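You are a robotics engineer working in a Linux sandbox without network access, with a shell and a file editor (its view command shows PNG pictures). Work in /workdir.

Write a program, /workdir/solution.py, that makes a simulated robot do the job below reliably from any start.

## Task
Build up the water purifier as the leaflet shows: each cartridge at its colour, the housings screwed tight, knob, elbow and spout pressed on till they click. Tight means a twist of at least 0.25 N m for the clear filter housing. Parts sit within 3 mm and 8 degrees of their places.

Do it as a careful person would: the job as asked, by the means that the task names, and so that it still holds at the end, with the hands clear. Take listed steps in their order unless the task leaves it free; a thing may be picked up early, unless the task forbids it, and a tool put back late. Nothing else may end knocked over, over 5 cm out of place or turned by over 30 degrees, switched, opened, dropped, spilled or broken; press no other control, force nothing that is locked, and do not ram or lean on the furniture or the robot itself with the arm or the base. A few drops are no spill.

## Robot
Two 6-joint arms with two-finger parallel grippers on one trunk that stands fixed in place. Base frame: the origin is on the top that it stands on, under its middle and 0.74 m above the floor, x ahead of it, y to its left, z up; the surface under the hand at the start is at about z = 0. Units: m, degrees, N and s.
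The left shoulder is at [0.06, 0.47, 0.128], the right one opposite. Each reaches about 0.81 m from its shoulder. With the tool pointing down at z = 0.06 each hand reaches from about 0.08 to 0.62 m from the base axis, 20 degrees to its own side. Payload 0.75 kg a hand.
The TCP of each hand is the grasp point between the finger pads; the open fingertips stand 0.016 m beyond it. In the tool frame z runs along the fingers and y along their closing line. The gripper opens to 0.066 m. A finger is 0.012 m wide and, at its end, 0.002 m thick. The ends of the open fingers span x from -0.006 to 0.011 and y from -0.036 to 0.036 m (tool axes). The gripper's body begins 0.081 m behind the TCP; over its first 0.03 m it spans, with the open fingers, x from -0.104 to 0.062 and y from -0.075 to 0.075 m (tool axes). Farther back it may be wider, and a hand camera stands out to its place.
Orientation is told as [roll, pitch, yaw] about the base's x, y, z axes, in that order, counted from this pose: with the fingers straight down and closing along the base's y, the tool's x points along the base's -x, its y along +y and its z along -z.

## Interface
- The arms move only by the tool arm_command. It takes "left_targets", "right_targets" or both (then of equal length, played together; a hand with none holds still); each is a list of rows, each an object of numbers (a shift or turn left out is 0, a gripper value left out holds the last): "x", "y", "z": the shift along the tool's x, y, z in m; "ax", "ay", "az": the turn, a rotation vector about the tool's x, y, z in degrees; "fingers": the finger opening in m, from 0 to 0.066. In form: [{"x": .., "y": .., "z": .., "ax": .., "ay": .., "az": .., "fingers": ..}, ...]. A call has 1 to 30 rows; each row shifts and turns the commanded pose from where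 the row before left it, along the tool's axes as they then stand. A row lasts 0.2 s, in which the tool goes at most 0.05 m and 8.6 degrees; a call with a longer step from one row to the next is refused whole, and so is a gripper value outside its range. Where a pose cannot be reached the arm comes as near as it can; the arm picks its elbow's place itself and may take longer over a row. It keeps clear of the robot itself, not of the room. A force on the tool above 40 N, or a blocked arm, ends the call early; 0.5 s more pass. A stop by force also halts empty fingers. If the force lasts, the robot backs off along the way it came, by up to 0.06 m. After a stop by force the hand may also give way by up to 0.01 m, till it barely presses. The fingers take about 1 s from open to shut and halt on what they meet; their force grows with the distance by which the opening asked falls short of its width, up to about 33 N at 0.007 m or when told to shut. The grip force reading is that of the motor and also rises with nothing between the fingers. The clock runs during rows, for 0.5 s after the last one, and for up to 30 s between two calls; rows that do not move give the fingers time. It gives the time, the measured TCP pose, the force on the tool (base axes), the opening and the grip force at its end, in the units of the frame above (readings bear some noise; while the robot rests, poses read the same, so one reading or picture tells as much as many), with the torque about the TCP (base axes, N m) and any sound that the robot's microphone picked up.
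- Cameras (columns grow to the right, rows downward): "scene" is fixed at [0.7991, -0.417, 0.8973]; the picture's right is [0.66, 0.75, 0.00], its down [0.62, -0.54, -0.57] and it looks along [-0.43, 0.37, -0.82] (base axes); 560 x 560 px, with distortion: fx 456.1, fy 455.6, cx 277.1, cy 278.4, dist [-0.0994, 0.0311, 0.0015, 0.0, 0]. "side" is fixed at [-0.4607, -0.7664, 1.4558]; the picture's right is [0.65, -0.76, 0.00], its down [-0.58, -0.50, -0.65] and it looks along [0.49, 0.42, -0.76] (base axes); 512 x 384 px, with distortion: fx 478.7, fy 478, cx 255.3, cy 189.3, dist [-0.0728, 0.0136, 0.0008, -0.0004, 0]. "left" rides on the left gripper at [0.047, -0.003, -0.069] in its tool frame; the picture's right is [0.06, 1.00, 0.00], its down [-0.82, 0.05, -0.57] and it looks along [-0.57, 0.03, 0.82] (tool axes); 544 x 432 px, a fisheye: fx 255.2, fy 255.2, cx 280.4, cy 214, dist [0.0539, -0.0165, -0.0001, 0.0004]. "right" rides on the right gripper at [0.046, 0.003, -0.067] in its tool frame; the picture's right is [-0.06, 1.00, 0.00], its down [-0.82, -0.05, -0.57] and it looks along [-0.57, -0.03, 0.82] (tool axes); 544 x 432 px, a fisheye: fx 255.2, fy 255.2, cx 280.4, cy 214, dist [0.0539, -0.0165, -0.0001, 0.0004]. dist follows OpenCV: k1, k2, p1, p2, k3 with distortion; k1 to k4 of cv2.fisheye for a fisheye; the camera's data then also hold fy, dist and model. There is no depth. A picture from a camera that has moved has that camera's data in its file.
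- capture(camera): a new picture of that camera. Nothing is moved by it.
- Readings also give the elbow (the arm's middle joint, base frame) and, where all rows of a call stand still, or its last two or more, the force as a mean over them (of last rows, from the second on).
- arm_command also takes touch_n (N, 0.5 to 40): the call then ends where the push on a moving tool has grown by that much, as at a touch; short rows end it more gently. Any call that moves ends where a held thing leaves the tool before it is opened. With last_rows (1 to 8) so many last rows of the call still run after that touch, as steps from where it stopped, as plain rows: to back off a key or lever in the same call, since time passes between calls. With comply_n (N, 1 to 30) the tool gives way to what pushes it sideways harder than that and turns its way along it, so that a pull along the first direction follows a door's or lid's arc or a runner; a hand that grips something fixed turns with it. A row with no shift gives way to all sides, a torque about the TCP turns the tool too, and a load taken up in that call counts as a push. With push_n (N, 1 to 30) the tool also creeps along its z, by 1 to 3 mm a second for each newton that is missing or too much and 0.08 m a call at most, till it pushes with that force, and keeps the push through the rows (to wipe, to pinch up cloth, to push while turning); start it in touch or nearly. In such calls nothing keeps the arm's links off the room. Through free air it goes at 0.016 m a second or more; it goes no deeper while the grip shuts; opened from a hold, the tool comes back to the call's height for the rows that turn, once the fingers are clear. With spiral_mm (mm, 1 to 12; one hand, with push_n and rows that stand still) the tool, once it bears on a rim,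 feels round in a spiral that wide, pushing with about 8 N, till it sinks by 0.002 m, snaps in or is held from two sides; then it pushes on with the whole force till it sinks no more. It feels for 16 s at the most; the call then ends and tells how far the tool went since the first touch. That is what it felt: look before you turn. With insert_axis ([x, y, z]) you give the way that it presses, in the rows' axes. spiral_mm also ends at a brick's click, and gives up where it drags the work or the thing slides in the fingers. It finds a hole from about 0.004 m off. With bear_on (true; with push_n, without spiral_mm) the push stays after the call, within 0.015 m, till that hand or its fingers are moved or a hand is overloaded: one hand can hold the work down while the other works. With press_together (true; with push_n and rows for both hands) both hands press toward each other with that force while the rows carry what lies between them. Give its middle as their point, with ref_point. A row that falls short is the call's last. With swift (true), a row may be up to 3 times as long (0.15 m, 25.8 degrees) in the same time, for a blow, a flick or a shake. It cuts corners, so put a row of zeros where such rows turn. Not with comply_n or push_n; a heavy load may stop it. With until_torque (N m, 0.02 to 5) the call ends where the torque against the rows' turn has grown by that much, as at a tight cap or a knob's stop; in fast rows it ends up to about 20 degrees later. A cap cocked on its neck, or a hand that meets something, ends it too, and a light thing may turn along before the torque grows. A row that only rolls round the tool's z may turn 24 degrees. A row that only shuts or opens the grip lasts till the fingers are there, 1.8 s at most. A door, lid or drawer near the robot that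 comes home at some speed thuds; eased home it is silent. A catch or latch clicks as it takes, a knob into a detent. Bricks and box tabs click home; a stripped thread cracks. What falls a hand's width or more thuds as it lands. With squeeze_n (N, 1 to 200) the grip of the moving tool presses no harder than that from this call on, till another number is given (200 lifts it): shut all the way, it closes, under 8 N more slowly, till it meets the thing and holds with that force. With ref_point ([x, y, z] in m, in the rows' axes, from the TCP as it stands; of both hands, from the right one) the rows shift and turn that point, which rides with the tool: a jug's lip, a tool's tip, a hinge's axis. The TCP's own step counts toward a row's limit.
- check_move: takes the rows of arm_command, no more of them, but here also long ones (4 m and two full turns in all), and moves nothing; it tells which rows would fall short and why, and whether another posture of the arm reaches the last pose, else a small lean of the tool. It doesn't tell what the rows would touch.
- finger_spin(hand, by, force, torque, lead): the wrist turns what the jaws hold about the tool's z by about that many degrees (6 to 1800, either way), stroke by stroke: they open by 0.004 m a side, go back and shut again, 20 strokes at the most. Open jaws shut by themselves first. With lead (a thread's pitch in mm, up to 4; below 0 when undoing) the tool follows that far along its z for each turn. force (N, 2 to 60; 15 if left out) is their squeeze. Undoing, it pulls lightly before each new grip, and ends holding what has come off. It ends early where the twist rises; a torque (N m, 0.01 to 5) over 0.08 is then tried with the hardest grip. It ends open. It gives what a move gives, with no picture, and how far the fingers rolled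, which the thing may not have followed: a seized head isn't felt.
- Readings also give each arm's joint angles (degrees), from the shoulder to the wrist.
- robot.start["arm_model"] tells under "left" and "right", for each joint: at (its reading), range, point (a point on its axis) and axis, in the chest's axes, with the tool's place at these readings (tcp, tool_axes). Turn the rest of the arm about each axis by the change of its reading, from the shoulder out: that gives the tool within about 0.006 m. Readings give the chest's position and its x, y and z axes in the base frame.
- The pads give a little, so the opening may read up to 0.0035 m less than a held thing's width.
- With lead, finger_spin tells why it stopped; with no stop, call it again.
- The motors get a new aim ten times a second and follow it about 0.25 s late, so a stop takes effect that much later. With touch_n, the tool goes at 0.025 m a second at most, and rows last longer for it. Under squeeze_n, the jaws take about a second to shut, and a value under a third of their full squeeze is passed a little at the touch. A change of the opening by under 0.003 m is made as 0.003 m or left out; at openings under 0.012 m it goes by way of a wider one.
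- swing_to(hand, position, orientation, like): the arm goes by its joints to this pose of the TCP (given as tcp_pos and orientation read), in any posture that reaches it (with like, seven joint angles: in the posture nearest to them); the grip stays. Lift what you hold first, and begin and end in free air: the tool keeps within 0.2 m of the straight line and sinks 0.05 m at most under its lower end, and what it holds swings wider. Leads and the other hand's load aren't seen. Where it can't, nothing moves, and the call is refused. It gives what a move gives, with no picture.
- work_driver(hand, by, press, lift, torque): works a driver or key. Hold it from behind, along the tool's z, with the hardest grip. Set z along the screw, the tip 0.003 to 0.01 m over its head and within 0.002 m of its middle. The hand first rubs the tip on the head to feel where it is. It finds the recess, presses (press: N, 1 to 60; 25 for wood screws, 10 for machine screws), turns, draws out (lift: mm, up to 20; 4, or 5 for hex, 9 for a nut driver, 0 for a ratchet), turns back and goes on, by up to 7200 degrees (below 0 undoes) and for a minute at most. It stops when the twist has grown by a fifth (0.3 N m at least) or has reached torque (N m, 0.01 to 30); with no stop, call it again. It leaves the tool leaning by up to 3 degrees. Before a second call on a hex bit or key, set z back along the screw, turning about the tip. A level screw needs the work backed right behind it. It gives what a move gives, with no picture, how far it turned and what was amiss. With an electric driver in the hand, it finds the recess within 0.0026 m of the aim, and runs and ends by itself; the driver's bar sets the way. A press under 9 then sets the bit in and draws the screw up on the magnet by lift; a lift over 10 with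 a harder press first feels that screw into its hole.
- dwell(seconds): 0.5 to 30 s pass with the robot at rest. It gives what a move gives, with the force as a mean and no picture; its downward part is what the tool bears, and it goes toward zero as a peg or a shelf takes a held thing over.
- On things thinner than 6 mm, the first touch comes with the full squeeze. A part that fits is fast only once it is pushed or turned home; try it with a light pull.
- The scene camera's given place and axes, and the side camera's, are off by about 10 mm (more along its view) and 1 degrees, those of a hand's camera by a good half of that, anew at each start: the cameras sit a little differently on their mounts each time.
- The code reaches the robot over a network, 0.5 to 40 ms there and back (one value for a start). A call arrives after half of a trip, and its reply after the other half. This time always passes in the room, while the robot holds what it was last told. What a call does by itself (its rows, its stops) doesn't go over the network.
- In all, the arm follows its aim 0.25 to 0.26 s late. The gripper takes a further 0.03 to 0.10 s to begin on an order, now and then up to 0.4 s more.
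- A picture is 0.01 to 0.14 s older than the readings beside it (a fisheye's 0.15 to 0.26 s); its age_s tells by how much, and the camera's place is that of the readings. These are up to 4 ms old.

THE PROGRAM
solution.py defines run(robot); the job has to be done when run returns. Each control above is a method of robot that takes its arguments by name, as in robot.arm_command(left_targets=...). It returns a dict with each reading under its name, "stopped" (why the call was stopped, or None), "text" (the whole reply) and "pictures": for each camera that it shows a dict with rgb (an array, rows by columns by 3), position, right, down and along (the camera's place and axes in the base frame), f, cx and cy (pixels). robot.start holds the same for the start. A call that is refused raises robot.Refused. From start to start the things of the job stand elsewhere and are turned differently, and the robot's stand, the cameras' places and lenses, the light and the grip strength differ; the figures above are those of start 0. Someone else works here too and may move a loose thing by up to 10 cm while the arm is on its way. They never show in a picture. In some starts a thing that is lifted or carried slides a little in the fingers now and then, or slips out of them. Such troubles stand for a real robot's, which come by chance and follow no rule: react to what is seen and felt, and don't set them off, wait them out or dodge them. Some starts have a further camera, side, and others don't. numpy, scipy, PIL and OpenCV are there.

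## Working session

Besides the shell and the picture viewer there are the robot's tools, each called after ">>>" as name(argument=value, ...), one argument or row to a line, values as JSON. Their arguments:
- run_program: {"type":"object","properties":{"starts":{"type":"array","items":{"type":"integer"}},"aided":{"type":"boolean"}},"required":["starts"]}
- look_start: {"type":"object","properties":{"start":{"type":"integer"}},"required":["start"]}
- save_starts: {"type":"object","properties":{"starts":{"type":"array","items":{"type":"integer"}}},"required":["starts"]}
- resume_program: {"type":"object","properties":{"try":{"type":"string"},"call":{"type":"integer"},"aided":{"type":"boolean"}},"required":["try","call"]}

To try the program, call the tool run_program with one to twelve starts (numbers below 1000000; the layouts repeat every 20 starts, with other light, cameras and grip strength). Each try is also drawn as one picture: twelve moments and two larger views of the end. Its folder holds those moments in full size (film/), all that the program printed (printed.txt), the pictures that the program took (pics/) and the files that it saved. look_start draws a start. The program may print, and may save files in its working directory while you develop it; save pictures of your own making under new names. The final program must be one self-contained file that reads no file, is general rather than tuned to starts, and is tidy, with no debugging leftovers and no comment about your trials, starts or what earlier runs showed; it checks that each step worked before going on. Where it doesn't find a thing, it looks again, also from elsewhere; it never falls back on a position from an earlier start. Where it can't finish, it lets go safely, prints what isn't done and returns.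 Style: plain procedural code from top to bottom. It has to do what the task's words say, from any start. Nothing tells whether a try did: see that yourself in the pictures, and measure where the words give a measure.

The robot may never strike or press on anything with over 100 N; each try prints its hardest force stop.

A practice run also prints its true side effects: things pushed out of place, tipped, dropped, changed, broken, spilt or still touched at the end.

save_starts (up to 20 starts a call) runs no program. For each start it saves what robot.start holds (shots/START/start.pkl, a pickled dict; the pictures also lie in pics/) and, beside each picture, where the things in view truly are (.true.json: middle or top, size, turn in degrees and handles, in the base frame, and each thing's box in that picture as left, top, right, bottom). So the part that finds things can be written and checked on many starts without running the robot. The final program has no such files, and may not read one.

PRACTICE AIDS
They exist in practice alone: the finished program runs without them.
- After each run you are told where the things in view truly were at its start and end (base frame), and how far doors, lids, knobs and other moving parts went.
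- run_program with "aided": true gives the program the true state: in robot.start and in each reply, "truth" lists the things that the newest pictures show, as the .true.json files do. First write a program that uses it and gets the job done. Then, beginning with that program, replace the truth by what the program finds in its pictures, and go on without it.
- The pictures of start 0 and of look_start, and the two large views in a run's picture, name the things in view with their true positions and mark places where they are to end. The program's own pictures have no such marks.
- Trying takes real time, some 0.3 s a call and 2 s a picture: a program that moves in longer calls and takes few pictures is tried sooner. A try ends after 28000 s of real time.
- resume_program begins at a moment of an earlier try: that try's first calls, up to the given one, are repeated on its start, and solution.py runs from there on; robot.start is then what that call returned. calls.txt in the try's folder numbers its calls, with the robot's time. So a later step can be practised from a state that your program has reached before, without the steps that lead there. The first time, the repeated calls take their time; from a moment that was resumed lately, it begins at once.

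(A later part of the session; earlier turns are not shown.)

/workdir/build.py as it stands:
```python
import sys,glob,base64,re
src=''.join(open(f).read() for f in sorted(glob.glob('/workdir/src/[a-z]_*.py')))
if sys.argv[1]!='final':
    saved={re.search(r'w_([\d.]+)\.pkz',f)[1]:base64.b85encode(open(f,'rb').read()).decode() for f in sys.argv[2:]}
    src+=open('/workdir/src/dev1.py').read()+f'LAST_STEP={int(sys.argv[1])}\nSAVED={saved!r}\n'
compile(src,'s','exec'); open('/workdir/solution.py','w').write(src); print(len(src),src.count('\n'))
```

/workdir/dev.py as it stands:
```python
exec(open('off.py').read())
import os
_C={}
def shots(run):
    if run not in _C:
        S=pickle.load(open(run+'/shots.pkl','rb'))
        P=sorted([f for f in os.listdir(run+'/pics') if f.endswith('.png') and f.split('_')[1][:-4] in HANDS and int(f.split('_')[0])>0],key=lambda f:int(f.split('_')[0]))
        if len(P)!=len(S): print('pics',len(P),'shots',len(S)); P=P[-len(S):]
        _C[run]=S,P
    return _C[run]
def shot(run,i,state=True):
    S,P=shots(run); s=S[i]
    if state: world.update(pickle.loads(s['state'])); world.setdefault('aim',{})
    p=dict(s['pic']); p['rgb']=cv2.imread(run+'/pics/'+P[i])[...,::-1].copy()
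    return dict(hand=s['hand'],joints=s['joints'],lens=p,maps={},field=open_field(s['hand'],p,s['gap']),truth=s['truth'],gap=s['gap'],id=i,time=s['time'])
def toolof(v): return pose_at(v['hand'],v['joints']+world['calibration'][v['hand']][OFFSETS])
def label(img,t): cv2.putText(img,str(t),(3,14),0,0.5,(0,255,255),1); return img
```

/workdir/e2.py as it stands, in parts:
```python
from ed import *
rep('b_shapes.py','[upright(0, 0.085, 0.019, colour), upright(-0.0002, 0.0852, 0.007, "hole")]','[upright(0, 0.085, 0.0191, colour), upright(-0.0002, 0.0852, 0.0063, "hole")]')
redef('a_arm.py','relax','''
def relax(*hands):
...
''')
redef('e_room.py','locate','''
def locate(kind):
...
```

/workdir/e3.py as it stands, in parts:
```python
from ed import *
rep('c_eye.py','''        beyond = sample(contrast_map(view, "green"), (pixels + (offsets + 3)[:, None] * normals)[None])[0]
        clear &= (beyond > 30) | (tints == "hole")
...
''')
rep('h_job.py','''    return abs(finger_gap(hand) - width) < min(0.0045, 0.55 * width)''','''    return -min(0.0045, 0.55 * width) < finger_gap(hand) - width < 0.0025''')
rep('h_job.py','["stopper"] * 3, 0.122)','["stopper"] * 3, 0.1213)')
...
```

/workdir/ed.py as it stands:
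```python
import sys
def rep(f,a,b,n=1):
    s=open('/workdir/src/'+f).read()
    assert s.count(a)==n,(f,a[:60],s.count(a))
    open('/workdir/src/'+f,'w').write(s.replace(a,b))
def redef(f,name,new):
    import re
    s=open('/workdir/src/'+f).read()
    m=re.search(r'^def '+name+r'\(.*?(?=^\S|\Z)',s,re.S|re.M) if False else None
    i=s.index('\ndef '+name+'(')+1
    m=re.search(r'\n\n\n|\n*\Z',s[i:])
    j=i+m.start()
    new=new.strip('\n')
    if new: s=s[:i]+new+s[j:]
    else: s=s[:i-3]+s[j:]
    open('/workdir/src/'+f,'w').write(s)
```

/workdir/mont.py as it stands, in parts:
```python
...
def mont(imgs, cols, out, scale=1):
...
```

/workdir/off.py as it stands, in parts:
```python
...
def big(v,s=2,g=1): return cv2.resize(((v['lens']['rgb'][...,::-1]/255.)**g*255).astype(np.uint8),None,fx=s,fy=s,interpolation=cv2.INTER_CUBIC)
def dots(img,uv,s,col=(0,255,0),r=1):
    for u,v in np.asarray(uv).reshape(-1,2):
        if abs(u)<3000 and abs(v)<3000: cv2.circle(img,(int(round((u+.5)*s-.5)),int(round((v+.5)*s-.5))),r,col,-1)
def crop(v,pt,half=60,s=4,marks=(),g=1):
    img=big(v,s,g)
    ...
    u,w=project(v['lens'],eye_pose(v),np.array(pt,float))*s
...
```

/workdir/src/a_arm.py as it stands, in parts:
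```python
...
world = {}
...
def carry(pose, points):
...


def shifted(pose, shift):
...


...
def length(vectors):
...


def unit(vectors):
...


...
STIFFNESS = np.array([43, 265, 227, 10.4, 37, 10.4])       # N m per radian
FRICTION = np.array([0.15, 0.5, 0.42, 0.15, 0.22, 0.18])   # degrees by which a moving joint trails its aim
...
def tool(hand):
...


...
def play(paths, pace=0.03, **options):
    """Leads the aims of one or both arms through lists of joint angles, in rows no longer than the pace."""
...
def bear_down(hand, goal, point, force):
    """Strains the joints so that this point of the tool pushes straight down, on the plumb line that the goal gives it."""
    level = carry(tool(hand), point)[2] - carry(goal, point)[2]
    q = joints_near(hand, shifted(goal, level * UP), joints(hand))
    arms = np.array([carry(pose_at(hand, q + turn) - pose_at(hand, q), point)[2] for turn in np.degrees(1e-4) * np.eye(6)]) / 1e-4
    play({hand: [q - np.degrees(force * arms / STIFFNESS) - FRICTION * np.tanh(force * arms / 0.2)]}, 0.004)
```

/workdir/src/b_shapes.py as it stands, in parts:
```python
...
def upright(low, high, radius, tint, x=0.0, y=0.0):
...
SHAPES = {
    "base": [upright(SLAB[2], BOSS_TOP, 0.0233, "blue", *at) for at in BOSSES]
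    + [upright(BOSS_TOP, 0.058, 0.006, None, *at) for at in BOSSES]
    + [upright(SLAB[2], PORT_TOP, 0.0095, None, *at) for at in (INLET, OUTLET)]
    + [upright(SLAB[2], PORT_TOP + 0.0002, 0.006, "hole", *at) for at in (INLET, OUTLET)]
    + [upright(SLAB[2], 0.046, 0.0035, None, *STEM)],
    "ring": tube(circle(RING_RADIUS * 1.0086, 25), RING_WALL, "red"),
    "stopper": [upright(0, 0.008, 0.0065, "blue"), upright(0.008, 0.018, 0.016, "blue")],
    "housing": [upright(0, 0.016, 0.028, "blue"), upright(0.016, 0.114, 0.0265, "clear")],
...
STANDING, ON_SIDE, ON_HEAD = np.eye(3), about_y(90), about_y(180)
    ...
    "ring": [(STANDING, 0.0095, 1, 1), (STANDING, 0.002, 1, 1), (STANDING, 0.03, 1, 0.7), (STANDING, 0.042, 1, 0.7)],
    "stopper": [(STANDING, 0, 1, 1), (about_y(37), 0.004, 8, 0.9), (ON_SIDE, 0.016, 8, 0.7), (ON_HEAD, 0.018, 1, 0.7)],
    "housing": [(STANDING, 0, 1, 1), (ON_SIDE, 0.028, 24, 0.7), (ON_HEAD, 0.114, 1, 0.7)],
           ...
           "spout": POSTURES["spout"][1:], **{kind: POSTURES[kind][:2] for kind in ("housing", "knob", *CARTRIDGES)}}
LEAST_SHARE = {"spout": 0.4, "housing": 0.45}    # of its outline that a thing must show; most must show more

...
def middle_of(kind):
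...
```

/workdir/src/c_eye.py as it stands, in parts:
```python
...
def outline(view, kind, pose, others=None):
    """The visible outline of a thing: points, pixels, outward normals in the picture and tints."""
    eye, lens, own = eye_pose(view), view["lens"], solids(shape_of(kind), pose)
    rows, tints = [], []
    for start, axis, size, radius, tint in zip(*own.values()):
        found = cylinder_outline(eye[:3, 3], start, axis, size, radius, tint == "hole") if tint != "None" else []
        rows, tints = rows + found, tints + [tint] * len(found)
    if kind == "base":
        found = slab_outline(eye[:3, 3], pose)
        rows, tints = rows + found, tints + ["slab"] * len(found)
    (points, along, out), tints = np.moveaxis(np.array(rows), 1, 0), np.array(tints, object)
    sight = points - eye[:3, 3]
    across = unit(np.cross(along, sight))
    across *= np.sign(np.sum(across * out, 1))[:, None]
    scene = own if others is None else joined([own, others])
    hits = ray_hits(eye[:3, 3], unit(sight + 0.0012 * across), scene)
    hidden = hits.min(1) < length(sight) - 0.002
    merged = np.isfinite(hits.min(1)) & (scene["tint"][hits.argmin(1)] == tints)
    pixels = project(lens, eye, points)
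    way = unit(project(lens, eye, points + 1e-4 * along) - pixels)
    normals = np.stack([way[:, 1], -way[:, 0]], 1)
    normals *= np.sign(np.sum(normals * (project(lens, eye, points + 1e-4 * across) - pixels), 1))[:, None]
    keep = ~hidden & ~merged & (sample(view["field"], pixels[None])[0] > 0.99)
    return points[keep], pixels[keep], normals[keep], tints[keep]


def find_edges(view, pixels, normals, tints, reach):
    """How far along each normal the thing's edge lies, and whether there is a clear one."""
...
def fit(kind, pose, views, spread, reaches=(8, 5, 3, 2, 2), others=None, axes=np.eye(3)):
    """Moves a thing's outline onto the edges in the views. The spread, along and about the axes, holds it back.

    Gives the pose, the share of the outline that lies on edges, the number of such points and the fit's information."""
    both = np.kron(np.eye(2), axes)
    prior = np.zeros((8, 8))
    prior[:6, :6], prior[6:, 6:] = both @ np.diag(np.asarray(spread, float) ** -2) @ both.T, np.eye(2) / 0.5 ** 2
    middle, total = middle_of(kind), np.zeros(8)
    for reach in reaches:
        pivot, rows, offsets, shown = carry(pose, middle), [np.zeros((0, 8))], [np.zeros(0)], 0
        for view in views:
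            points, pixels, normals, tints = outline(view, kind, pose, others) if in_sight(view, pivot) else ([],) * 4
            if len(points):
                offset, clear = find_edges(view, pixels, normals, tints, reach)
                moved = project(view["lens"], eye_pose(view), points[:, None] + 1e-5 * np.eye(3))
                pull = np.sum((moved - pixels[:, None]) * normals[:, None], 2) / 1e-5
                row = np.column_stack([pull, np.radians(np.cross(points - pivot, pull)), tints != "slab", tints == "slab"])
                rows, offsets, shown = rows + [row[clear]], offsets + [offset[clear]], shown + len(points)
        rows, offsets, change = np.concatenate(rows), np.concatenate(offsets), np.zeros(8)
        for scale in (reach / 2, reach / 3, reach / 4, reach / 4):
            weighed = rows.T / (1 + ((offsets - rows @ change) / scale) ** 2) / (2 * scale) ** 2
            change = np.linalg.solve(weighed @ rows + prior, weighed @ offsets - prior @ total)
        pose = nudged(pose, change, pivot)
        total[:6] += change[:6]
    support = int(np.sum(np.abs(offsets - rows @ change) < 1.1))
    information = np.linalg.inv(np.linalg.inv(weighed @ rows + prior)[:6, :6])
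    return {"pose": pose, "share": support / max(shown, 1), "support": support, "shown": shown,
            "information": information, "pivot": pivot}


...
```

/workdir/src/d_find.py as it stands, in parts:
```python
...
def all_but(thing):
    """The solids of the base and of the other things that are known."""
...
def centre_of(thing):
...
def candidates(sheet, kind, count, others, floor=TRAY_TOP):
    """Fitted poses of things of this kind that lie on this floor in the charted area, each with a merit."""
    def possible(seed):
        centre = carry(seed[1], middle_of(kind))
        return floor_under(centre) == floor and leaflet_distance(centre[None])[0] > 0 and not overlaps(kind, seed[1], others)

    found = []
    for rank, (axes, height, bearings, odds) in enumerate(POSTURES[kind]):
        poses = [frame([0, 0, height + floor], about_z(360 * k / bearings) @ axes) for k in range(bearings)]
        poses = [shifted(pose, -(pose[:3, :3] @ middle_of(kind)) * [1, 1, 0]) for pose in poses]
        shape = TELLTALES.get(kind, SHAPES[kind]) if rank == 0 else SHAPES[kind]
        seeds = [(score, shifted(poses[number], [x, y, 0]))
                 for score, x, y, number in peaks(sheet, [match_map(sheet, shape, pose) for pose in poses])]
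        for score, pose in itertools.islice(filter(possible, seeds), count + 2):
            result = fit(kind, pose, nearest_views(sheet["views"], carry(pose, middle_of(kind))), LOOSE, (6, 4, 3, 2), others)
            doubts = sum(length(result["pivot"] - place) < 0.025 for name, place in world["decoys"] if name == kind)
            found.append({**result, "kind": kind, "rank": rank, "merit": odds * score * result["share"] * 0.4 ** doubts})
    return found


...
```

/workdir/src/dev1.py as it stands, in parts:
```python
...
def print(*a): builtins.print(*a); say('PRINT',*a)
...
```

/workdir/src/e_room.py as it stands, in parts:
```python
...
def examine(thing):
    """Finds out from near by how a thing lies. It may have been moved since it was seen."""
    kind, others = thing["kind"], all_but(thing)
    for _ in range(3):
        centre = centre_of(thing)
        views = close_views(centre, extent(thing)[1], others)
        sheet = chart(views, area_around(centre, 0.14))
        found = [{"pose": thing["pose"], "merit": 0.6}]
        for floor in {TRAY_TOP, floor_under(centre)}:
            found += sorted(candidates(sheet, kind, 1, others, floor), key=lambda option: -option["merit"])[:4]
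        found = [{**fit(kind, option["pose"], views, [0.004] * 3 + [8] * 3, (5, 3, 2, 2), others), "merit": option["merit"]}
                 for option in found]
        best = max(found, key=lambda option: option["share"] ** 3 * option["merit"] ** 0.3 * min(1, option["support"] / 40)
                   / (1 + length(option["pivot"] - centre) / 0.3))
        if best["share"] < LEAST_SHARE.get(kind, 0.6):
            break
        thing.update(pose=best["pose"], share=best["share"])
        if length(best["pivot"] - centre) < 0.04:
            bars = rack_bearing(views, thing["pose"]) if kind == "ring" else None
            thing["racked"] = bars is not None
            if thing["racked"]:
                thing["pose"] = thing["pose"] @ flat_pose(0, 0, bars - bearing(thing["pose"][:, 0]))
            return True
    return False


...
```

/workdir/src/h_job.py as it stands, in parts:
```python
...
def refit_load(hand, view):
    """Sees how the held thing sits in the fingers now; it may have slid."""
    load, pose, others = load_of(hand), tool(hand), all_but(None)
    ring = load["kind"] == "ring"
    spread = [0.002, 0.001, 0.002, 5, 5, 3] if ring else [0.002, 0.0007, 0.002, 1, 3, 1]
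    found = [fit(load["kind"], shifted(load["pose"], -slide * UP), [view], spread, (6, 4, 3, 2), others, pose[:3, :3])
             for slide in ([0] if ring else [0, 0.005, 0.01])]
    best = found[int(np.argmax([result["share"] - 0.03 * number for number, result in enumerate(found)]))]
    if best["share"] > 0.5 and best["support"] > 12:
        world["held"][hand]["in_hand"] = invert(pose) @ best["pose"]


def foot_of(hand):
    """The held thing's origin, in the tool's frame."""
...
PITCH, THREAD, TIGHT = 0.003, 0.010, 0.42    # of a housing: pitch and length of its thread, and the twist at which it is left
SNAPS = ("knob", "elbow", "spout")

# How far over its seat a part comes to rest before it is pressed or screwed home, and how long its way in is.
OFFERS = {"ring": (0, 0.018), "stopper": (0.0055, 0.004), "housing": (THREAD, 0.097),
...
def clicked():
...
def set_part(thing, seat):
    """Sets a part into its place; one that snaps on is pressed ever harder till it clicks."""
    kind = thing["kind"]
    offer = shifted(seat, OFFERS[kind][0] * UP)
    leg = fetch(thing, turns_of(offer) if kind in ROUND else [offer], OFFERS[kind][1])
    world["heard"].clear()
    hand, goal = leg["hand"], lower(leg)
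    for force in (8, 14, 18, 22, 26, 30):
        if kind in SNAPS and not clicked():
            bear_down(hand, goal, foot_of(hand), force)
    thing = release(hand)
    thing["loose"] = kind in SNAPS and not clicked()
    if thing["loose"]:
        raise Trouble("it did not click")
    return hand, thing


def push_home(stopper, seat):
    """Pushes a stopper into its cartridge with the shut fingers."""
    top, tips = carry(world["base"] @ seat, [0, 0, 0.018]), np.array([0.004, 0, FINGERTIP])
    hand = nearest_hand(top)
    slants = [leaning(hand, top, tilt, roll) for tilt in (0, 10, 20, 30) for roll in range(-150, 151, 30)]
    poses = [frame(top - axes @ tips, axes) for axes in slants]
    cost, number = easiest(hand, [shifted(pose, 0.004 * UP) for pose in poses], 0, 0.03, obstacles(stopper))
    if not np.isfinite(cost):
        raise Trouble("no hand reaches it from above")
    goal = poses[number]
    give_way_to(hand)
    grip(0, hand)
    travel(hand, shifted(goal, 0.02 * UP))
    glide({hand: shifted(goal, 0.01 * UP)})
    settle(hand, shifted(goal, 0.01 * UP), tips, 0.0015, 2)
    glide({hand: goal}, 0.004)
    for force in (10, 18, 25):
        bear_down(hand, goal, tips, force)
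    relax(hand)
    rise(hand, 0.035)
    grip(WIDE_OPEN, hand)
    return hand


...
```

View /workdir/tmp/a.png

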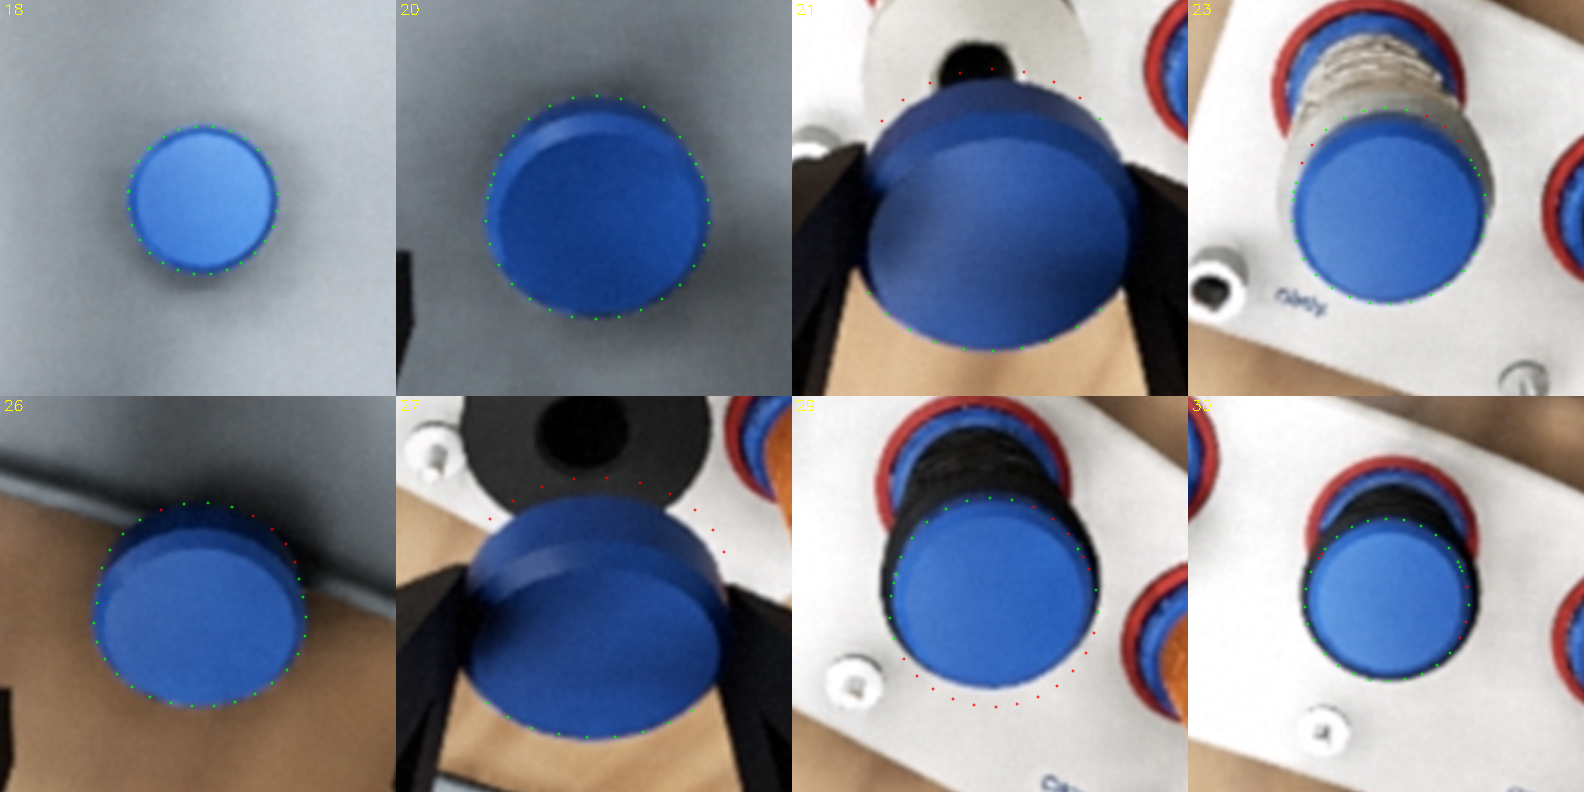

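```bash
cd /workdir && cat >> dev.py <<'EOF'
NAME={'base':'base','black':'black filter','holder':'#'}
def tru(v,kind,near):
    T=[t for t in v['truth'] or [] if NAME.get(kind,kind) in t['name']]
    return min(T,key=lambda t:length(np.array(t['centre'])-near)) if T else None
def show(v,kind,pose,others=None,half=70,s=3):
    pts,px,nr,ti=outline(v,kind,pose,others); off,cl=find_edges(v,px,nr,ti,2)
    ok=cl&(abs(off)<1.5)
    return label(crop(v,carry(pose,middle_of(kind)),half,s,[px[ok],px[~ok]]),v['id'])
def guess(v,kind):
    h=v['hand']
    if h in world['held'] and world['held'][h]['kind']==kind: return toolof(v)@world['held'][h]['in_hand'],all_but(None),True
    t=min([t for t in world['things'] if t['kind']==kind],key=lambda t:length(centre_of(t)-toolof(v)[:3,3])); return t['pose'],all_but(t),False
def vs_truth(run,i,kind,spread=[0.003]*3+[3]*3):
    v=shot(run,i); pose,others,held=guess(v,kind); c=carry(pose,middle_of(kind))
    b=tru(v,'base',c); g=(world['base'][:3,3]-b['centre'])*[1,1,0] if b else np.zeros(3); t=tru(v,kind,c-g)
    pose=shifted(pose,t['centre']+g-c)
    r=fit(kind,pose,[v],spread,(10,6,4,3,2),others)
    return v,r,others,(carry(r['pose'],middle_of(kind))-g-t['centre'])*1e3
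EOF
cat > e4.py <<'EOF'
from ed import *
rep('c_eye.py','np.abs(offsets - rows @ change) < 1.1))','np.abs(offsets - rows @ change) < np.maximum(1.1, 0.0005 * length(rows[:, :3]))))')
rep('h_job.py','[view], spread, (6, 4, 3, 2), others, pose[:3, :3])','[view], spread, (13, 8, 5, 3, 2), others, pose[:3, :3])')
EOF
python3 e4.py; cat > t23.py <<'EOF'
exec(open('dev.py').read())
run='runs/023_start45'
for R,r,h in ((.016,.016,.016),(.016,.0145,.016),(.016,.014,.016),(.016,.0143,.0165),(.0157,.0143,.016)):
    SHAPES['stopper']=[upright(0, 0.008, 0.0065, "blue"), upright(0.008, h, R, "blue"),upright(h,0.018,r,'blue')]; out=[]
    for i in (18,19,20,21,22,23,26,27,28,29,30,31):
        v,f,o,e=vs_truth(run,i,'stopper'); out.append([f['share'],*e])
    out=np.array(out); print(R,r,h,out.mean(0),out.std(0),np.round(out[:,3],1))
EOF
python3 t23.py
```

```text
0.016 0.016 0.016 [ 0.781  0.405 -0.362 -1.409] [0.14  0.471 0.427 0.993] [-0.9 -0.8 -1.5 -3.  -2.5 -1.2 -1.2 -2.5 -1.7 -1.2  1.1 -1.5]
0.016 0.0145 0.016 [ 0.796  0.24  -0.218 -0.042] [0.113 0.417 0.272 0.597] [-0.1 -0.3 -0.3 -0.4  0.  -0.2  0.8 -0.6 -0.3 -0.7  1.6 -0. ]
0.016 0.014 0.016 [ 0.806  0.215 -0.176  0.082] [0.124 0.429 0.249 0.45 ] [-0.3 -0.3 -0.4  0.   0.5 -0.5  0.9 -0.1 -0.1  0.2  0.9  0.1]
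0.016 0.0143 0.0165 [ 0.795  0.25  -0.214 -0.265] [0.133 0.445 0.251 0.499] [-0.5 -0.5 -0.7 -0.5 -0.  -0.8  0.4 -0.4 -0.3 -0.4  1.1 -0.3]
0.0157 0.0143 0.016 [0.797 0.021 0.118 0.893] [0.124 0.331 0.271 0.634] [1.1 0.5 0.8 0.5 0.9 1.2 2.  0.1 0.1 0.6 2.2 0.7]
```

```bash
cd /workdir && python3 - <<'EOF'
from ed import *
rep('b_shapes.py','upright(0.008, 0.018, 0.016, "blue")],','upright(0.008, 0.016, 0.016, "blue"), upright(0.016, 0.018, 0.014, "blue")],')
EOF
cat > res.sh <<'EOF'
#!/bin/bash
# res.sh run time laststep
python3 build.py ${3:-15} runs/$1/w_$2.pkz; grep " $2 s" runs/$1/calls.txt
EOF
chmod +x res.sh; ./res.sh 023_start45 515.7
```

```text
962374 1981
496 515.7 s dwell
497 515.7 s capture
```

>>> resume_program(
  try="023_start45",
  call=496,
  aided=true,
)

```text
start 45: the program ran to its end; ended at 679 s after 162 calls; force stops 3, the hardest at 40 N; side effects: none; picture: runs/024_start45/film.png
truly, at the start (base frame, m): purifier base middle [0.381, -0.048, 0.029], turned 2.0 degrees; red sealing ring middle [0.31, 0.323, 0.013], turned -90.0 degrees; white filter cartridge middle [0.51, 0.21, 0.047], turned 162.0 degrees; blue cartridge stopper middle [0.559, 0.298, 0.01], turned -157.0 degrees; red sealing ring middle [0.31, 0.235, 0.013], turned -90.0 degrees; black filter cartridge middle [0.48, 0.147, 0.047], turned -90.0 degrees; blue cartridge stopper middle [0.418, 0.22, 0.013], turned 102.0 degrees; red sealing ring middle [0.31, 0.147, 0.013], turned -90.0 degrees; orange filter cartridge middle [0.48, 0.323, 0.047], turned -90.0 degrees; blue cartridge stopper middle [0.472, 0.088, 0.009], turned 159.0 degrees; clear filter housing middle [0.448, -0.286, 0.032], turned -44.0 degrees; clear filter housing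 middle [0.51, -0.448, 0.032], turned 78.0 degrees; clear filter housing middle [0.522, -0.583, 0.028], turned 143.0 degrees; blue inlet elbow middle [0.377, -0.371, 0.012], turned 1.0 degrees; black flow knob middle [0.303, -0.546, 0.01], turned 126.0 degrees; swan neck spout middle [0.359, -0.305, 0.076], turned -90.0 degrees
truly, at the end (base frame, m): purifier base middle [0.25, 0.0, 0.029], turned -4.0 degrees; red sealing ring middle [0.339, 0.021, 0.032], turned -48.0 degrees; white filter cartridge middle [0.164, 0.035, 0.087], turned 173.0 degrees; blue cartridge stopper middle [0.251, 0.029, 0.13], turned 127.0 degrees; red sealing ring middle [0.251, 0.028, 0.032], turned -62.0 degrees; black filter cartridge middle [0.251, 0.028, 0.087], turned -79.0 degrees; blue cartridge stopper middle [0.164, 0.034, 0.13], turned 53.0 degrees; red sealing ring middle [0.163, 0.035, 0.032], turned -64.0 degrees; orange filter cartridge middle [0.339, 0.021, 0.087], turned -124.0 degrees; blue cartridge stopper middle [0.339, 0.022, 0.13], turned 171.0 degrees; clear filter housing middle [0.448, -0.286, 0.032], turned -44.0 degrees; clear filter housing middle [0.51, -0.448, 0.032], turned 78.0 degrees; clear filter housing middle [0.522, -0.583, 0.028], turned 143.0 degrees; blue inlet elbow middle [0.377, -0.371, 0.012], turned 1.0 degrees; black flow knob middle [0.303, -0.546, 0.01], turned 126.0 degrees; swan neck spout middle [0.359, -0.305, 0.076], turned -90.0 degrees
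stopper 2: no hand can take it as it lies
stopper 3: stopped in row 4 (left hand): the force on the tool passed its limit at 40 N (the readings are from after the stop); the commanded pose is now the measured one
stopper 3: stopped in row 3 (left hand): the force on the tool passed its limit at 40 N (the readings are from after the stop); the commanded pose is now the measured one
stopper 3: stopped in row 3 (left hand): the force on the tool passed its limit at 40 N (the readings are from after the stop); the commanded pose is now the measured one
Stopped: it could not be fitted
Not done: stopper 3, housing 1, housing 2, housing 3, knob, elbow, spout
```

```bash
cd /workdir && cut -c1-220 runs/024_start45/out.txt
```

```text
 515.7 ===== stopper 2 cpu 1 calls 0 pics 0
 524.5  examine #0 True stopper [474.6  86.7  14. ] y-180 t178 | err [ 0.7 -1.1  5. ] y159.0 t5 share 0.91  
 524.5 PRINT stopper 2: no hand can take it as it lies
 533.6   base #2 (1.0, 63) 63 d [-0.7 -0.5 -0.6] 0.3
 533.6 seek base [251.9  -0.2] -4.6 | true [250.   0.] -4
 542.2  examine #3 True stopper [561.  297.8   9.2] y6 t35 | err [ 0.1 -0.  -0.8] y-157.0 t37 share 0.95  
 542.2  plan left cost 1.2 final True tilts 5 30 point [ 0.   0.  13.5]
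 552.0  picked #5 ('stopper', 0.89, 41) stopper [560.6 297.4  34.3] y10 t35 | err [-0.3 -0.4 -0.7] y-157.0 t37 g 0.0302
 557.0   load #6 [(0.73, 24), (0.7, 23), (0.0, 0)] d [-0.7  0.3  0.2] [ 0.   0.1 -0. ]
 557.0   base #6 (0.83, 48) 58 d [-1.   0.4 -0.3] -0.1
 560.6   load #7 [(0.42, 14), (0.33, 11), (0.0, 0)] d [0. 0. 0.] [0. 0. 0.]
 560.6   base #7 (0.85, 40) 47 d [-1.4  0.7 -0.3] -0.2
 563.5  lined up onbase [ -2.5  28.4 144.8] t0.0 | true [ -3.1  29.9 144. ] y130 t2 z[0.135, 0.154]
 564.6  lowered onbase [ -2.7  27.1 138.5] t0.5 | true [ -3.   27.9 138. ] y130 t1 z[0.129, 0.148] F[1.1, -4.6, 8.3] T[0.3, 0.21, 0.03] g0.0302
 567.3  released onbase [ -2.7  27.1 138.5] t0.5 | true [ -2.   27.9 136. ] y131 t4 z[0.126, 0.147]
 573.8   bear 10 [4.6 1.2 2.9] F[4.8, -6.8, 14.9] T[0.26, -0.03, 0.0] g0.0 [0.121, 0.145]
 575.1   bear 18 [3.4 1.2 1.8] F[0.6, 0.7, 18.6] T[-0.11, -0.21, -0.05] g0.0 [0.121, 0.143]
 576.3   bear 25 [2.2 0.8 0.6] F[5.9, -12.2, 33.8] T[0.25, 0.23, -0.02] g0.0 [0.121, 0.139]
 579.8  pushed onbase [  0.   28.  130.3] t0.0 | true [ -1.  29. 130.] y131 t0 z[0.121, 0.139]
 580.8   base #8 (0.87, 105) 121 d [-1.   0.1 -0.1] 0.3
 580.8  CONFIRMED ('stopper', 0.62, 25) onbase [ -0.9  27.7 130.3] t0.2 | true [ -1.  29. 130.] y131 t0 z[0.121, 0.139]
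 580.8 ===== stopper 3 cpu 4 calls 57 pics 9
 590.4  examine #9 True stopper [474.4  87.2   9. ] y0 t2 | err [ 0.5 -0.7  0. ] y159.0 t5 share 0.90  
 590.4  plan left cost 1.0 final True tilts 2 0 point [ 0.   0.  13.5]
 601.6  picked #11 ('stopper', 0.8, 32) stopper [476.9  89.7  40.1] y-75 t3 | err [0.  0.8 0.1] y161.0 t4 g 0.0302
 605.4   load #12 [(0.83, 24), (0.83, 24), (0.1, 3)] d [-1.   0.3 -0.5] [ 0.1  1.7 -0. ]
 605.4   base #12 (0.89, 64) 72 d [-1.5  0.  -0.1] 0.4
 608.8   load #13 [(0.93, 27), (0.86, 25), (0.31, 10)] d [ 0.1 -0.  -0.1] [-0.   0.7  0. ]
 608.8   base #13 (0.85, 50) 59 d [-1.   0.4 -0.6] 0.3
 611.0  lined up onbase [ 87.   28.3 144.4] t0.2 | true [ 87.3  27.2 144. ] y175 t1 z[0.134, 0.153]
 612.1  lowered onbase [ 86.6  28.6 136.5] t0.4 | true [ 86.3  27.1 136. ] y175 t1 z[0.127, 0.145] F[9.0, -13.2, 5.0] T[0.32, 0.09, 0.01] g0.0302
 614.9  released onbase [ 86.6  28.6 136.5] t0.4 | true [ 86.3  27.1 136. ] y175 t1 z[0.127, 0.145]
 621.2   bear 10 [2.1 2.3 3.5] F[-7.4, 12.1, 5.1] T[-0.22, -0.29, -0.01] g0.0 [0.12, 0.146]
 622.5   bear 18 [0.2 0.8 0.6] F[5.1, -8.7, 25.3] T[0.31, 0.2, 0.02] g0.0 [0.121, 0.139]
 624.1   ! arm_command stopped in row 4 (left hand): the force on the tool passed its limit at 40 N (the readings are from after the  
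 624.1 PRINT stopper 3: stopped in row 4 (left hand): the force on the tool passed its limit at 40 N (the readings are from after the stop); the commanded pose is now the measured one
 631.0   base #14 (1.0, 63) 63 d [-0.7 -0.4 -0.7] 0.4
 631.0 seek base [251.9  -0.2] -4.6 | true [250.   0.] -4
 638.0  examine #15 True stopper [341.   21.6 131.6] y-64 t2 | err [-0.9 -0.2  1.6] y171.0 t0 share 0.97  
 644.1   bear 10 [-0.5 -0.   0.9] F[8.9, -14.1, 16.6] T[0.18, 0.19, 0.0] g0.0 [0.121, 0.139]
 645.5   bear 18 [-0.4 -0.1  0.8] F[1.8, -4.6, 22.7] T[0.17, 0.16, 0.04] g0.0 [0.121, 0.139]
 646.9   ! arm_command stopped in row 3 (left hand): the force on the tool passed its limit at 40 N (the readings are from after the  
 646.9 PRINT stopper 3: stopped in row 3 (left hand): the force on the tool passed its limit at 40 N (the readings are from after the stop); the commanded pose is now the measured one
 653.6   base #17 (1.0, 63) 63 d [-0.9 -1.  -0.8] 0.3
 653.6 seek base [251.9  -0.2] -4.6 | true [250.   0.] -4
 660.7  examine #18 True stopper [341.   21.7 131.5] y-64 t1 | err [-0.9 -0.1  1.5] y171.0 t0 share 0.97  
 668.2   bear 10 [0.9 0.6 0.7] F[-1.6, 3.7, 9.7] T[-0.07, -0.07, -0.04] g0.0 [0.121, 0.139]
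 669.3   bear 18 [1.1 0.4 0.7] F[4.8, -6.1, 25.4] T[0.19, 0.17, 0.03] g0.0 [0.121, 0.139]
 670.7   ! arm_command stopped in row 3 (left hand): the force on the tool passed its limit at 40 N (the readings are from after the  
 670.7 PRINT stopper 3: stopped in row 3 (left hand): the force on the tool passed its limit at 40 N (the readings are from after the stop); the commanded pose is now the measured one
 677.5   base #20 (0.98, 62) 63 d [-0.9 -1.1 -0.6] 0.2
 677.5 seek base [251.9  -0.2] -4.6 | true [250.   0.] -4
 677.5 PRINT Stopped: it could not be fitted
 679.0 PRINT Not done: stopper 3, housing 1, housing 2, housing 3, knob, elbow, spout
 679.0 END cpu 8 calls 141 pics 21
```

```bash
cd /workdir && cat > t24.py <<'EOF'
exec(open('dev.py').read())
run='runs/024_start45'; ims=[]
for i in (0,1,5,6,7,8,12,13):
    v,f,o,e=vs_truth(run,i,'stopper'); print(i,f['share'],e); ims.append(show(v,'stopper',f['pose'],o,66,3))
mont(ims,4,'tmp/a.png')
EOF
python3 t24.py
```

```text
0 0.8421052631578947 [ 0.825 -0.828 -0.114]
1 0.9318181818181818 [ 0.357 -0.421 -0.37 ]
5 0.9130434782608695 [ 0.166  0.326 -0.853]
6 0.696969696969697 [ 0.789 -0.744  0.051]
7 0.47058823529411764 [ 0.633 -0.918  0.897]
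8 0.525 [ 0.451 -0.898  0.827]
12 0.7931034482758621 [0.356 0.085 0.516]
13 0.9310344827586207 [0.081 0.142 0.136]
```

View /workdir/tmp/a.png

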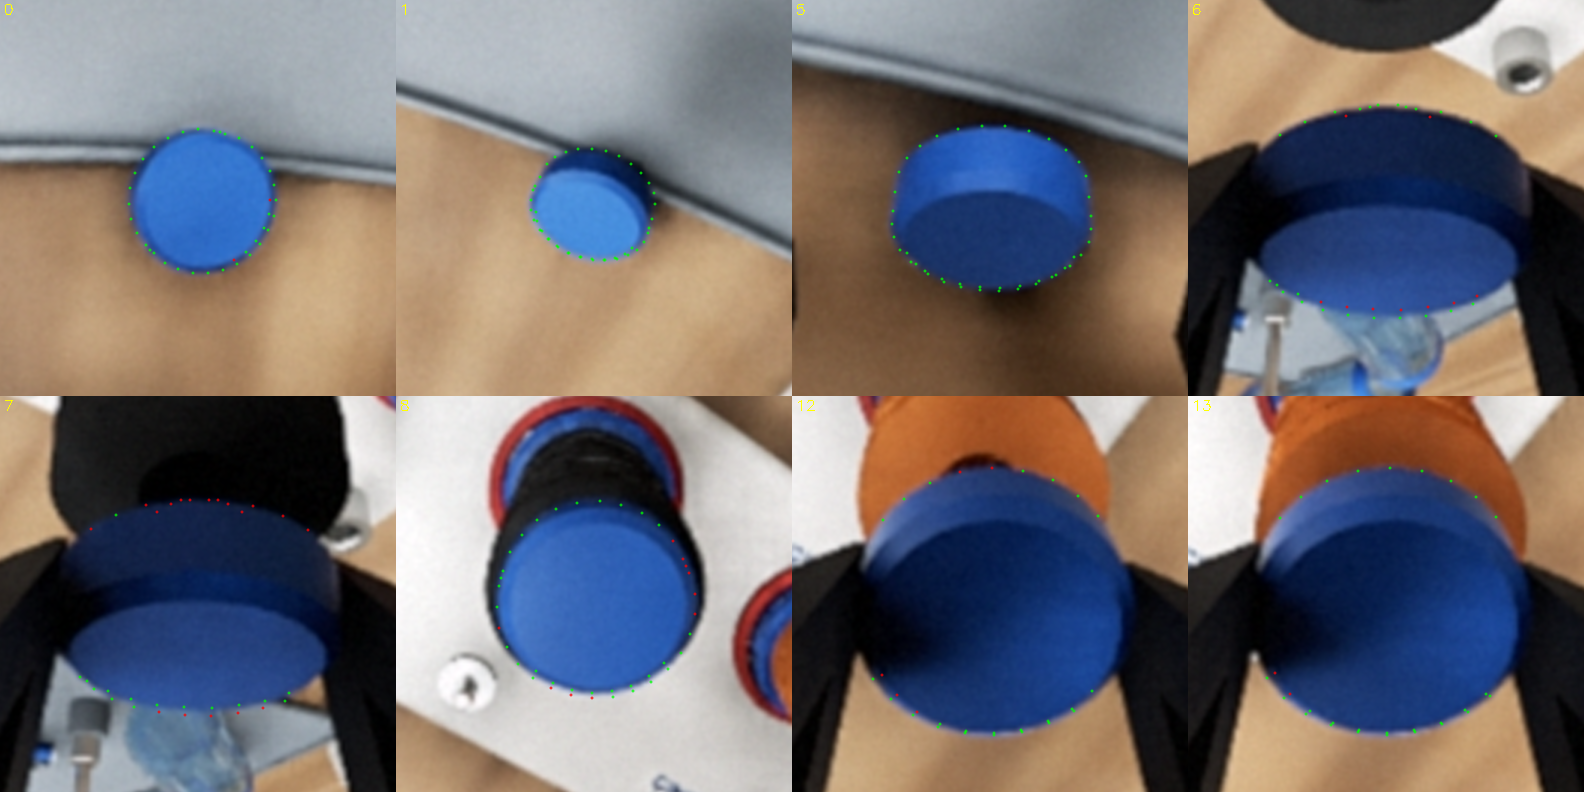

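```bash
cd /workdir && cat > e5.py <<'EOF'
from ed import *
rep('c_eye.py','unit(sight + 0.0012 * across)','unit(sight + 0.0007 * across)')
rep('b_shapes.py','(ON_HEAD, 0.018, 1, 0.7)]','(ON_HEAD, 0.018, 1, 0.4)]')
rep('b_shapes.py','{"spout": 0.4, "housing": 0.45}','{"spout": 0.4, "housing": 0.45, "stopper": 0.5}')
rep('d_find.py','"rank": rank, "merit": odds','"rank": rank, "odds": odds, "merit": odds')
rep('e_room.py','''[{"pose": thing["pose"], "merit": 0.6}]''','''[{"pose": thing["pose"], "merit": 0.6, "odds": 1}]''')
rep('e_room.py','''[{**fit(kind, option["pose"], views, [0.004] * 3 + [8] * 3, (5, 3, 2, 2), others), "merit": option["merit"]}
                 for option in found]''','''[{**option, **fit(kind, option["pose"], views, [0.004] * 3 + [8] * 3, (5, 3, 2, 2), others)} for option in found]''')
rep('e_room.py','''option["share"] ** 3 * option["merit"] ** 0.3 * min(1, option["support"] / 40)
                   / (1''','''option["share"] ** 3 * (option["merit"] * option["odds"]) ** 0.3
                   * min(1, option["support"] / 40) / (1''')
rep('a_arm.py','''    play({hand: [q - np.degrees(force * arms / STIFFNESS) - FRICTION * np.tanh(force * arms / 0.2)]}, 0.004)
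''','''    friction = FRICTION * np.tanh(force * arms / 0.2) * np.clip((34 - force) / 18, 0, 1)
    with contextlib.suppress(Trouble):
        play({hand: [q - np.degrees(force * arms / STIFFNESS) - friction]}, 0.004)
''')
rep('a_arm.py','''on the plumb line that the goal gives it."""''','''on the plumb line that the goal gives it.

    The allowance for friction fades toward the force limit; a stop at that limit merely ends the push."""''')
f='h_job.py'
rep(f,'''    for force in (8, 14, 18, 22, 26, 30):
        if kind in SNAPS and not clicked():
            bear_down(hand, goal, foot_of(hand), force)
''','''    for force in PUSHES if kind in SNAPS else PUSHES[:2] if kind == "stopper" else ():
        if not clicked():
            bear_down(hand, goal, foot_of(hand), force)
''')
rep(f,'''    for force in (10, 18, 25):
        bear_down(hand, goal, tips, force)
''','''    for force in PUSHES[1:]:
        bear_down(hand, goal, tips, force)
        if force > 20 and (carry(tool(hand), tips) - top)[2] < 0.0015:
            break
''')
rep(f,'''SNAPS = ("knob", "elbow", "spout")
''','''SNAPS = ("knob", "elbow", "spout")
PUSHES = (7, 13, 18, 24, 30, 35)
''')
EOF
python3 e5.py; ./res.sh 024_start45 580.8
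```

```text
962758 1987
561 580.8 s dwell
562 580.8 s capture
```

>>> resume_program(
  try="024_start45",
  call=561,
  aided=true,
)

```text
start 45: the program ran to its end; ended at 1574 s after 388 calls; force stops 0; side effects: none; picture: runs/025_start45/film.png
truly, at the start (base frame, m): purifier base middle [0.381, -0.048, 0.029], turned 2.0 degrees; red sealing ring middle [0.31, 0.323, 0.013], turned -90.0 degrees; white filter cartridge middle [0.51, 0.21, 0.047], turned 162.0 degrees; blue cartridge stopper middle [0.559, 0.298, 0.01], turned -157.0 degrees; red sealing ring middle [0.31, 0.235, 0.013], turned -90.0 degrees; black filter cartridge middle [0.48, 0.147, 0.047], turned -90.0 degrees; blue cartridge stopper middle [0.418, 0.22, 0.013], turned 102.0 degrees; red sealing ring middle [0.31, 0.147, 0.013], turned -90.0 degrees; orange filter cartridge middle [0.48, 0.323, 0.047], turned -90.0 degrees; blue cartridge stopper middle [0.472, 0.088, 0.009], turned 159.0 degrees; clear filter housing middle [0.448, -0.286, 0.032], turned -44.0 degrees; clear filter housing middle [0.51, -0.448, 0.032], turned 78.0 degrees; clear filter housing middle [0.522, -0.583, 0.028], turned 143.0 degrees; blue inlet elbow middle [0.377, -0.371, 0.012], turned 1.0 degrees; black flow knob middle [0.303, -0.546, 0.01], turned 126.0 degrees; swan neck spout middle [0.359, -0.305, 0.076], turned -90.0 degrees
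truly, at the end (base frame, m): purifier base middle [0.25, 0.0, 0.029], turned -4.0 degrees; red sealing ring middle [0.339, 0.021, 0.032], turned -48.0 degrees; white filter cartridge middle [0.164, 0.035, 0.087], turned 164.0 degrees; blue cartridge stopper middle [0.252, 0.028, 0.13], turned 127.0 degrees; red sealing ring middle [0.251, 0.028, 0.032], turned -62.0 degrees; black filter cartridge middle [0.251, 0.028, 0.087], turned -78.0 degrees; blue cartridge stopper middle [0.164, 0.034, 0.13], turned 43.0 degrees; red sealing ring middle [0.164, 0.034, 0.032], turned 87.0 degrees; orange filter cartridge middle [0.339, 0.021, 0.087], turned -124.0 degrees; blue cartridge stopper middle [0.339, 0.022, 0.13], turned 150.0 degrees; clear filter housing middle [0.448, -0.286, 0.032], turned -44.0 degrees; clear filter housing middle [0.165, 0.035, 0.092], turned -116.0 degrees; clear filter housing middle [0.522, -0.583, 0.028], turned 143.0 degrees; blue inlet elbow middle [0.377, -0.371, 0.012], turned 1.0 degrees; black flow knob middle [0.303, -0.546, 0.01], turned 126.0 degrees; swan neck spout middle [0.359, -0.305, 0.076], turned -90.0 degrees
housing 1: the housing does not get tight
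housing 1: the housing does not get tight
housing 1: the housing does not get tight
Stopped: it could not be fitted
Not done: housing 1, housing 2, housing 3, knob, elbow, spout
```

```bash
cd /workdir && cut -c1-220 runs/025_start45/out.txt
```

```text
 580.8 ===== stopper 3 cpu 1 calls 0 pics 0
 590.3  examine #0 True stopper [474.4  87.4   9.1] y0 t2 | err [ 0.5 -0.5  0.1] y159.0 t5 share 0.97  
 590.3  plan left cost 0.9 final True tilts 2 0 point [ 0.   0.  13.5]
 601.7  picked #2 ('stopper', 0.94, 30) stopper [477.5  91.2  39. ] y-60 t2 | err [-2.4  3.4  0. ] y155.0 t6 g 0.0302
 605.5   load #3 [(0.93, 25), (0.04, 1), (0.0, 0)] d [-4.6  0.3 -0.7] [ 0.   2.6 -0. ]
 605.5   base #3 (0.9, 66) 73 d [-1.2  0.2 -0.1] 0.4
 610.7   load #4 [(1.0, 27), (1.0, 27), (0.31, 9)] d [-0.1  0.   0.2] [-0.   0.9  0. ]
 610.7   base #4 (0.85, 40) 47 d [-1.3  0.2 -0.6] 0.0
 613.6  lined up onbase [ 87.4  28.2 146.2] t0.3 | true [ 87.3  27.2 146. ] y154 t1 z[0.136, 0.155]
 614.9  lowered onbase [ 87.1  28.4 136.4] t0.1 | true [ 87.3  27.2 136. ] y154 t1 z[0.127, 0.145] F[4.3, -8.4, 8.2] T[0.32, 0.14, 0.0] g0.0302
 616.0   bear 7 [-0.1  0.7  1.1] F[2.3, -5.3, 11.1] T[-0.02, 0.11, -0.01] g0.0302 [0.126, 0.145]
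 617.1   bear 13 [-0.7  2.4 -2.2] F[7.8, -12.7, 17.7] T[0.27, 0.13, 0.02] g0.0302 [0.123, 0.142]
 619.9  released onbase [ 86.1  30.2 132.8] t0.9 | true [ 87.2  28.2 132. ] y154 t3 z[0.122, 0.142]
 626.5   bear 13 [-0.3  0.4  2.4] F[-6.5, 9.3, 11.5] T[-0.27, -0.19, 0.0] g0.0 [0.122, 0.141]
 627.4   bear 18 [-0.2  0.6  0.7] F[-5.0, 7.1, 15.5] T[-0.35, -0.15, 0.03] g0.0 [0.121, 0.139]
 628.5   bear 24 [-0.1  0.6  0.6] F[-1.2, 1.4, 25.0] T[-0.08, 0.0, 0.02] g0.0 [0.121, 0.139]
 632.1  pushed onbase [ 88.   28.  130.3] t0.0 | true [ 87.2  28.2 130. ] y154 t0 z[0.121, 0.139]
 633.1   base #5 (0.92, 91) 99 d [-1.4  0.1  0.2] 0.3
 633.1  CONFIRMED ('stopper', 1.0, 32) onbase [ 86.5  28.1 130.6] t0.2 | true [ 87.2  28.2 130. ] y154 t0 z[0.121, 0.139]
 633.1 ===== housing 1 cpu 2 calls 51 pics 6
 648.8  examine #8 True housing [ 434.6 -430.5   30.1] y48 t92 | err [ 1.7 -0.3 -1.9] y139.0 t90 share 0.53  
 648.8  plan right cost 3.0 final True tilts 49 45 point [ 0.  0. 82.]
 662.3  picked #10 ('housing', 0.41, 30) housing [ 434.2 -431.7   62.6] y135 t91 | err [ 0.3 -0.6 -2.4] y141.0 t89 g 0.0543
 669.7   load #11 [(0.19, 5), (1.0, 25), (0.81, 21)] d [-4.6 -0.3  3.1] [-0.2  2.4 -0.2]
 669.7   base #11 (0.97, 35) 36 d [-0.9 -1.1 -0. ] 0.1
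 674.5   load #12 [(0.96, 25), (1.0, 25), (0.76, 19)] d [ 0.2 -0.1  0.7] [0.  0.6 0. ]
 674.5   base #12 (1.0, 35) 35 d [-1.  -0.6 -0. ] 0.3
 677.5  lined up onbase [-88.7  26.3 203. ] t0.2 | true [-88.1  26.9 208. ] y53 t1 z[0.15, 0.266]
 681.2  lowered onbase [-89.1  25.2  99.5] t0.2 | true [-88.   25.9 105. ] y53 t1 z[0.047, 0.162] F[0.4, 1.4, 4.3] T[-0.23, 0.08, 0.23] g0.0543
 684.8  released onbase [-89.1  25.2  99.5] t0.2 | true [-85.3  16.1  95. ] y53 t11 z[0.032, 0.159]
 693.0   base #13 (0.98, 84) 86 d [-0.9 -0.5 -0.3] 0.2
 928.0 PRINT housing 1: the housing does not get tight
 936.0   base #14 (0.9, 57) 63 d [-0.9 -0.7 -0.6] 0.2
 936.0 seek base [251.9  -0.2] -4.6 | true [250.   0.] -4
 943.8  examine #15 True housing [165.3  34.   90. ] y101 t0 | err [-0.6 -0.8 -2. ] y116.0 t0 share 0.52  
 949.0   base #17 (0.88, 71) 81 d [-0.7 -0.4 -0.4] 0.2
1247.2 PRINT housing 1: the housing does not get tight
1255.3   base #18 (0.89, 57) 64 d [-0.7 -0.9 -0.6] 0.3
1255.3 seek base [251.9  -0.2] -4.6 | true [250.   0.] -4
1263.1  examine #19 True housing [165.8  34.   88.2] y101 t0 | err [-1.2 -0.9 -3.8] y-179.0 t0 share 0.62  
1268.3   base #21 (0.94, 76) 81 d [-0.8 -0.5 -0.3] 0.3
1564.7 PRINT housing 1: the housing does not get tight
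1572.7   base #22 (0.89, 57) 64 d [-0.7 -0.5 -0.7] 0.2
1572.7 seek base [251.9  -0.2] -4.6 | true [250.   0.] -4
1572.7 PRINT Stopped: it could not be fitted
1574.2 PRINT Not done: housing 1, housing 2, housing 3, knob, elbow, spout
1574.2 END cpu 9 calls 365 pics 23
```

```bash
cd /workdir && cat > t25.py <<'EOF'
exec(open('dev.py').read())
run='runs/025_start45'; ims=[]
for i in (8,10,11,12,13,15):
    v=shot(run,i); pose,o,held=guess(v,'housing'); pts,px,nr,ti=outline(v,'housing',pose,o); im=big(v,1); dots(im,px,1); ims.append(label(im,i))
    print(i,[t for t in v['truth'] if 'housing' in t['name']][:1])
mont(ims,3,'tmp/a.png')
EOF
python3 t25.py; awk '$2>=684 && $2<=780' runs/025_start45/calls.txt | tr '\n' ';' | cut -c1-900
```

```text
8 [{'name': 'clear filter housing', 'centre': [0.448, -0.286, 0.032], 'size': [0.056, 0.056, 0.114], 'yaw': -44.0, 'tilt': 90, 'foot_top_z': [0.003, 0.06]}]
10 [{'name': 'clear filter housing', 'centre': [0.448, -0.286, 0.032], 'size': [0.056, 0.056, 0.114], 'yaw': -44.0, 'tilt': 90, 'foot_top_z': [0.003, 0.06]}]
11 [{'name': 'clear filter housing', 'centre': [0.448, -0.286, 0.032], 'size': [0.056, 0.056, 0.114], 'yaw': -44.0, 'tilt': 90, 'foot_top_z': [0.003, 0.06]}]
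12 [{'name': 'clear filter housing', 'centre': [0.448, -0.286, 0.032], 'size': [0.056, 0.056, 0.114], 'yaw': -44.0, 'tilt': 90, 'foot_top_z': [0.003, 0.06]}]
13 [{'name': 'clear filter housing', 'centre': [0.448, -0.286, 0.032], 'size': [0.056, 0.056, 0.114], 'yaw': -44.0, 'tilt': 90, 'foot_top_z': [0.003, 0.06]}]
15 [{'name': 'clear filter housing', 'centre': [0.448, -0.286, 0.032], 'size': [0.056, 0.056, 0.114], 'yaw': -44.0, 'tilt': 90, 'foot_top_z': [0.003, 0.06]}]
667 684.8 s arm_command;668 685.5 s swing_to;669 687.9 s swing_to;670 688.6 s arm_command;671 691.2 s swing_to;672 692.0 s swing_to;673 693.0 s dwell;674 693.0 s capture;675 693.7 s arm_command;676 695.4 s arm_command;677 696.1 s arm_command;678 696.8 s arm_command;679 697.5 s arm_command;680 699.0 s arm_command;681 706.9 s arm_command;682 712.5 s arm_command;683 713.2 s swing_to;684 714.1 s arm_command;685 718.6 s swing_to;686 719.3 s arm_command;687 720.7 s arm_command;688 726.2 s arm_command;689 732.1 s arm_command;690 732.8 s swing_to;691 733.7 s arm_command;692 738.2 s swing_to;693 738.9 s arm_command;694 740.3 s arm_command;695 745.8 s arm_command;696 753.4 s arm_command;697 754.1 s swing_to;698 755.0 s arm_command;699 759.5 s swing_to;700 760.2 s arm_command;701 761.6 s arm_command;702 769.9 s arm_command;703 775.8 s arm_command;
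```

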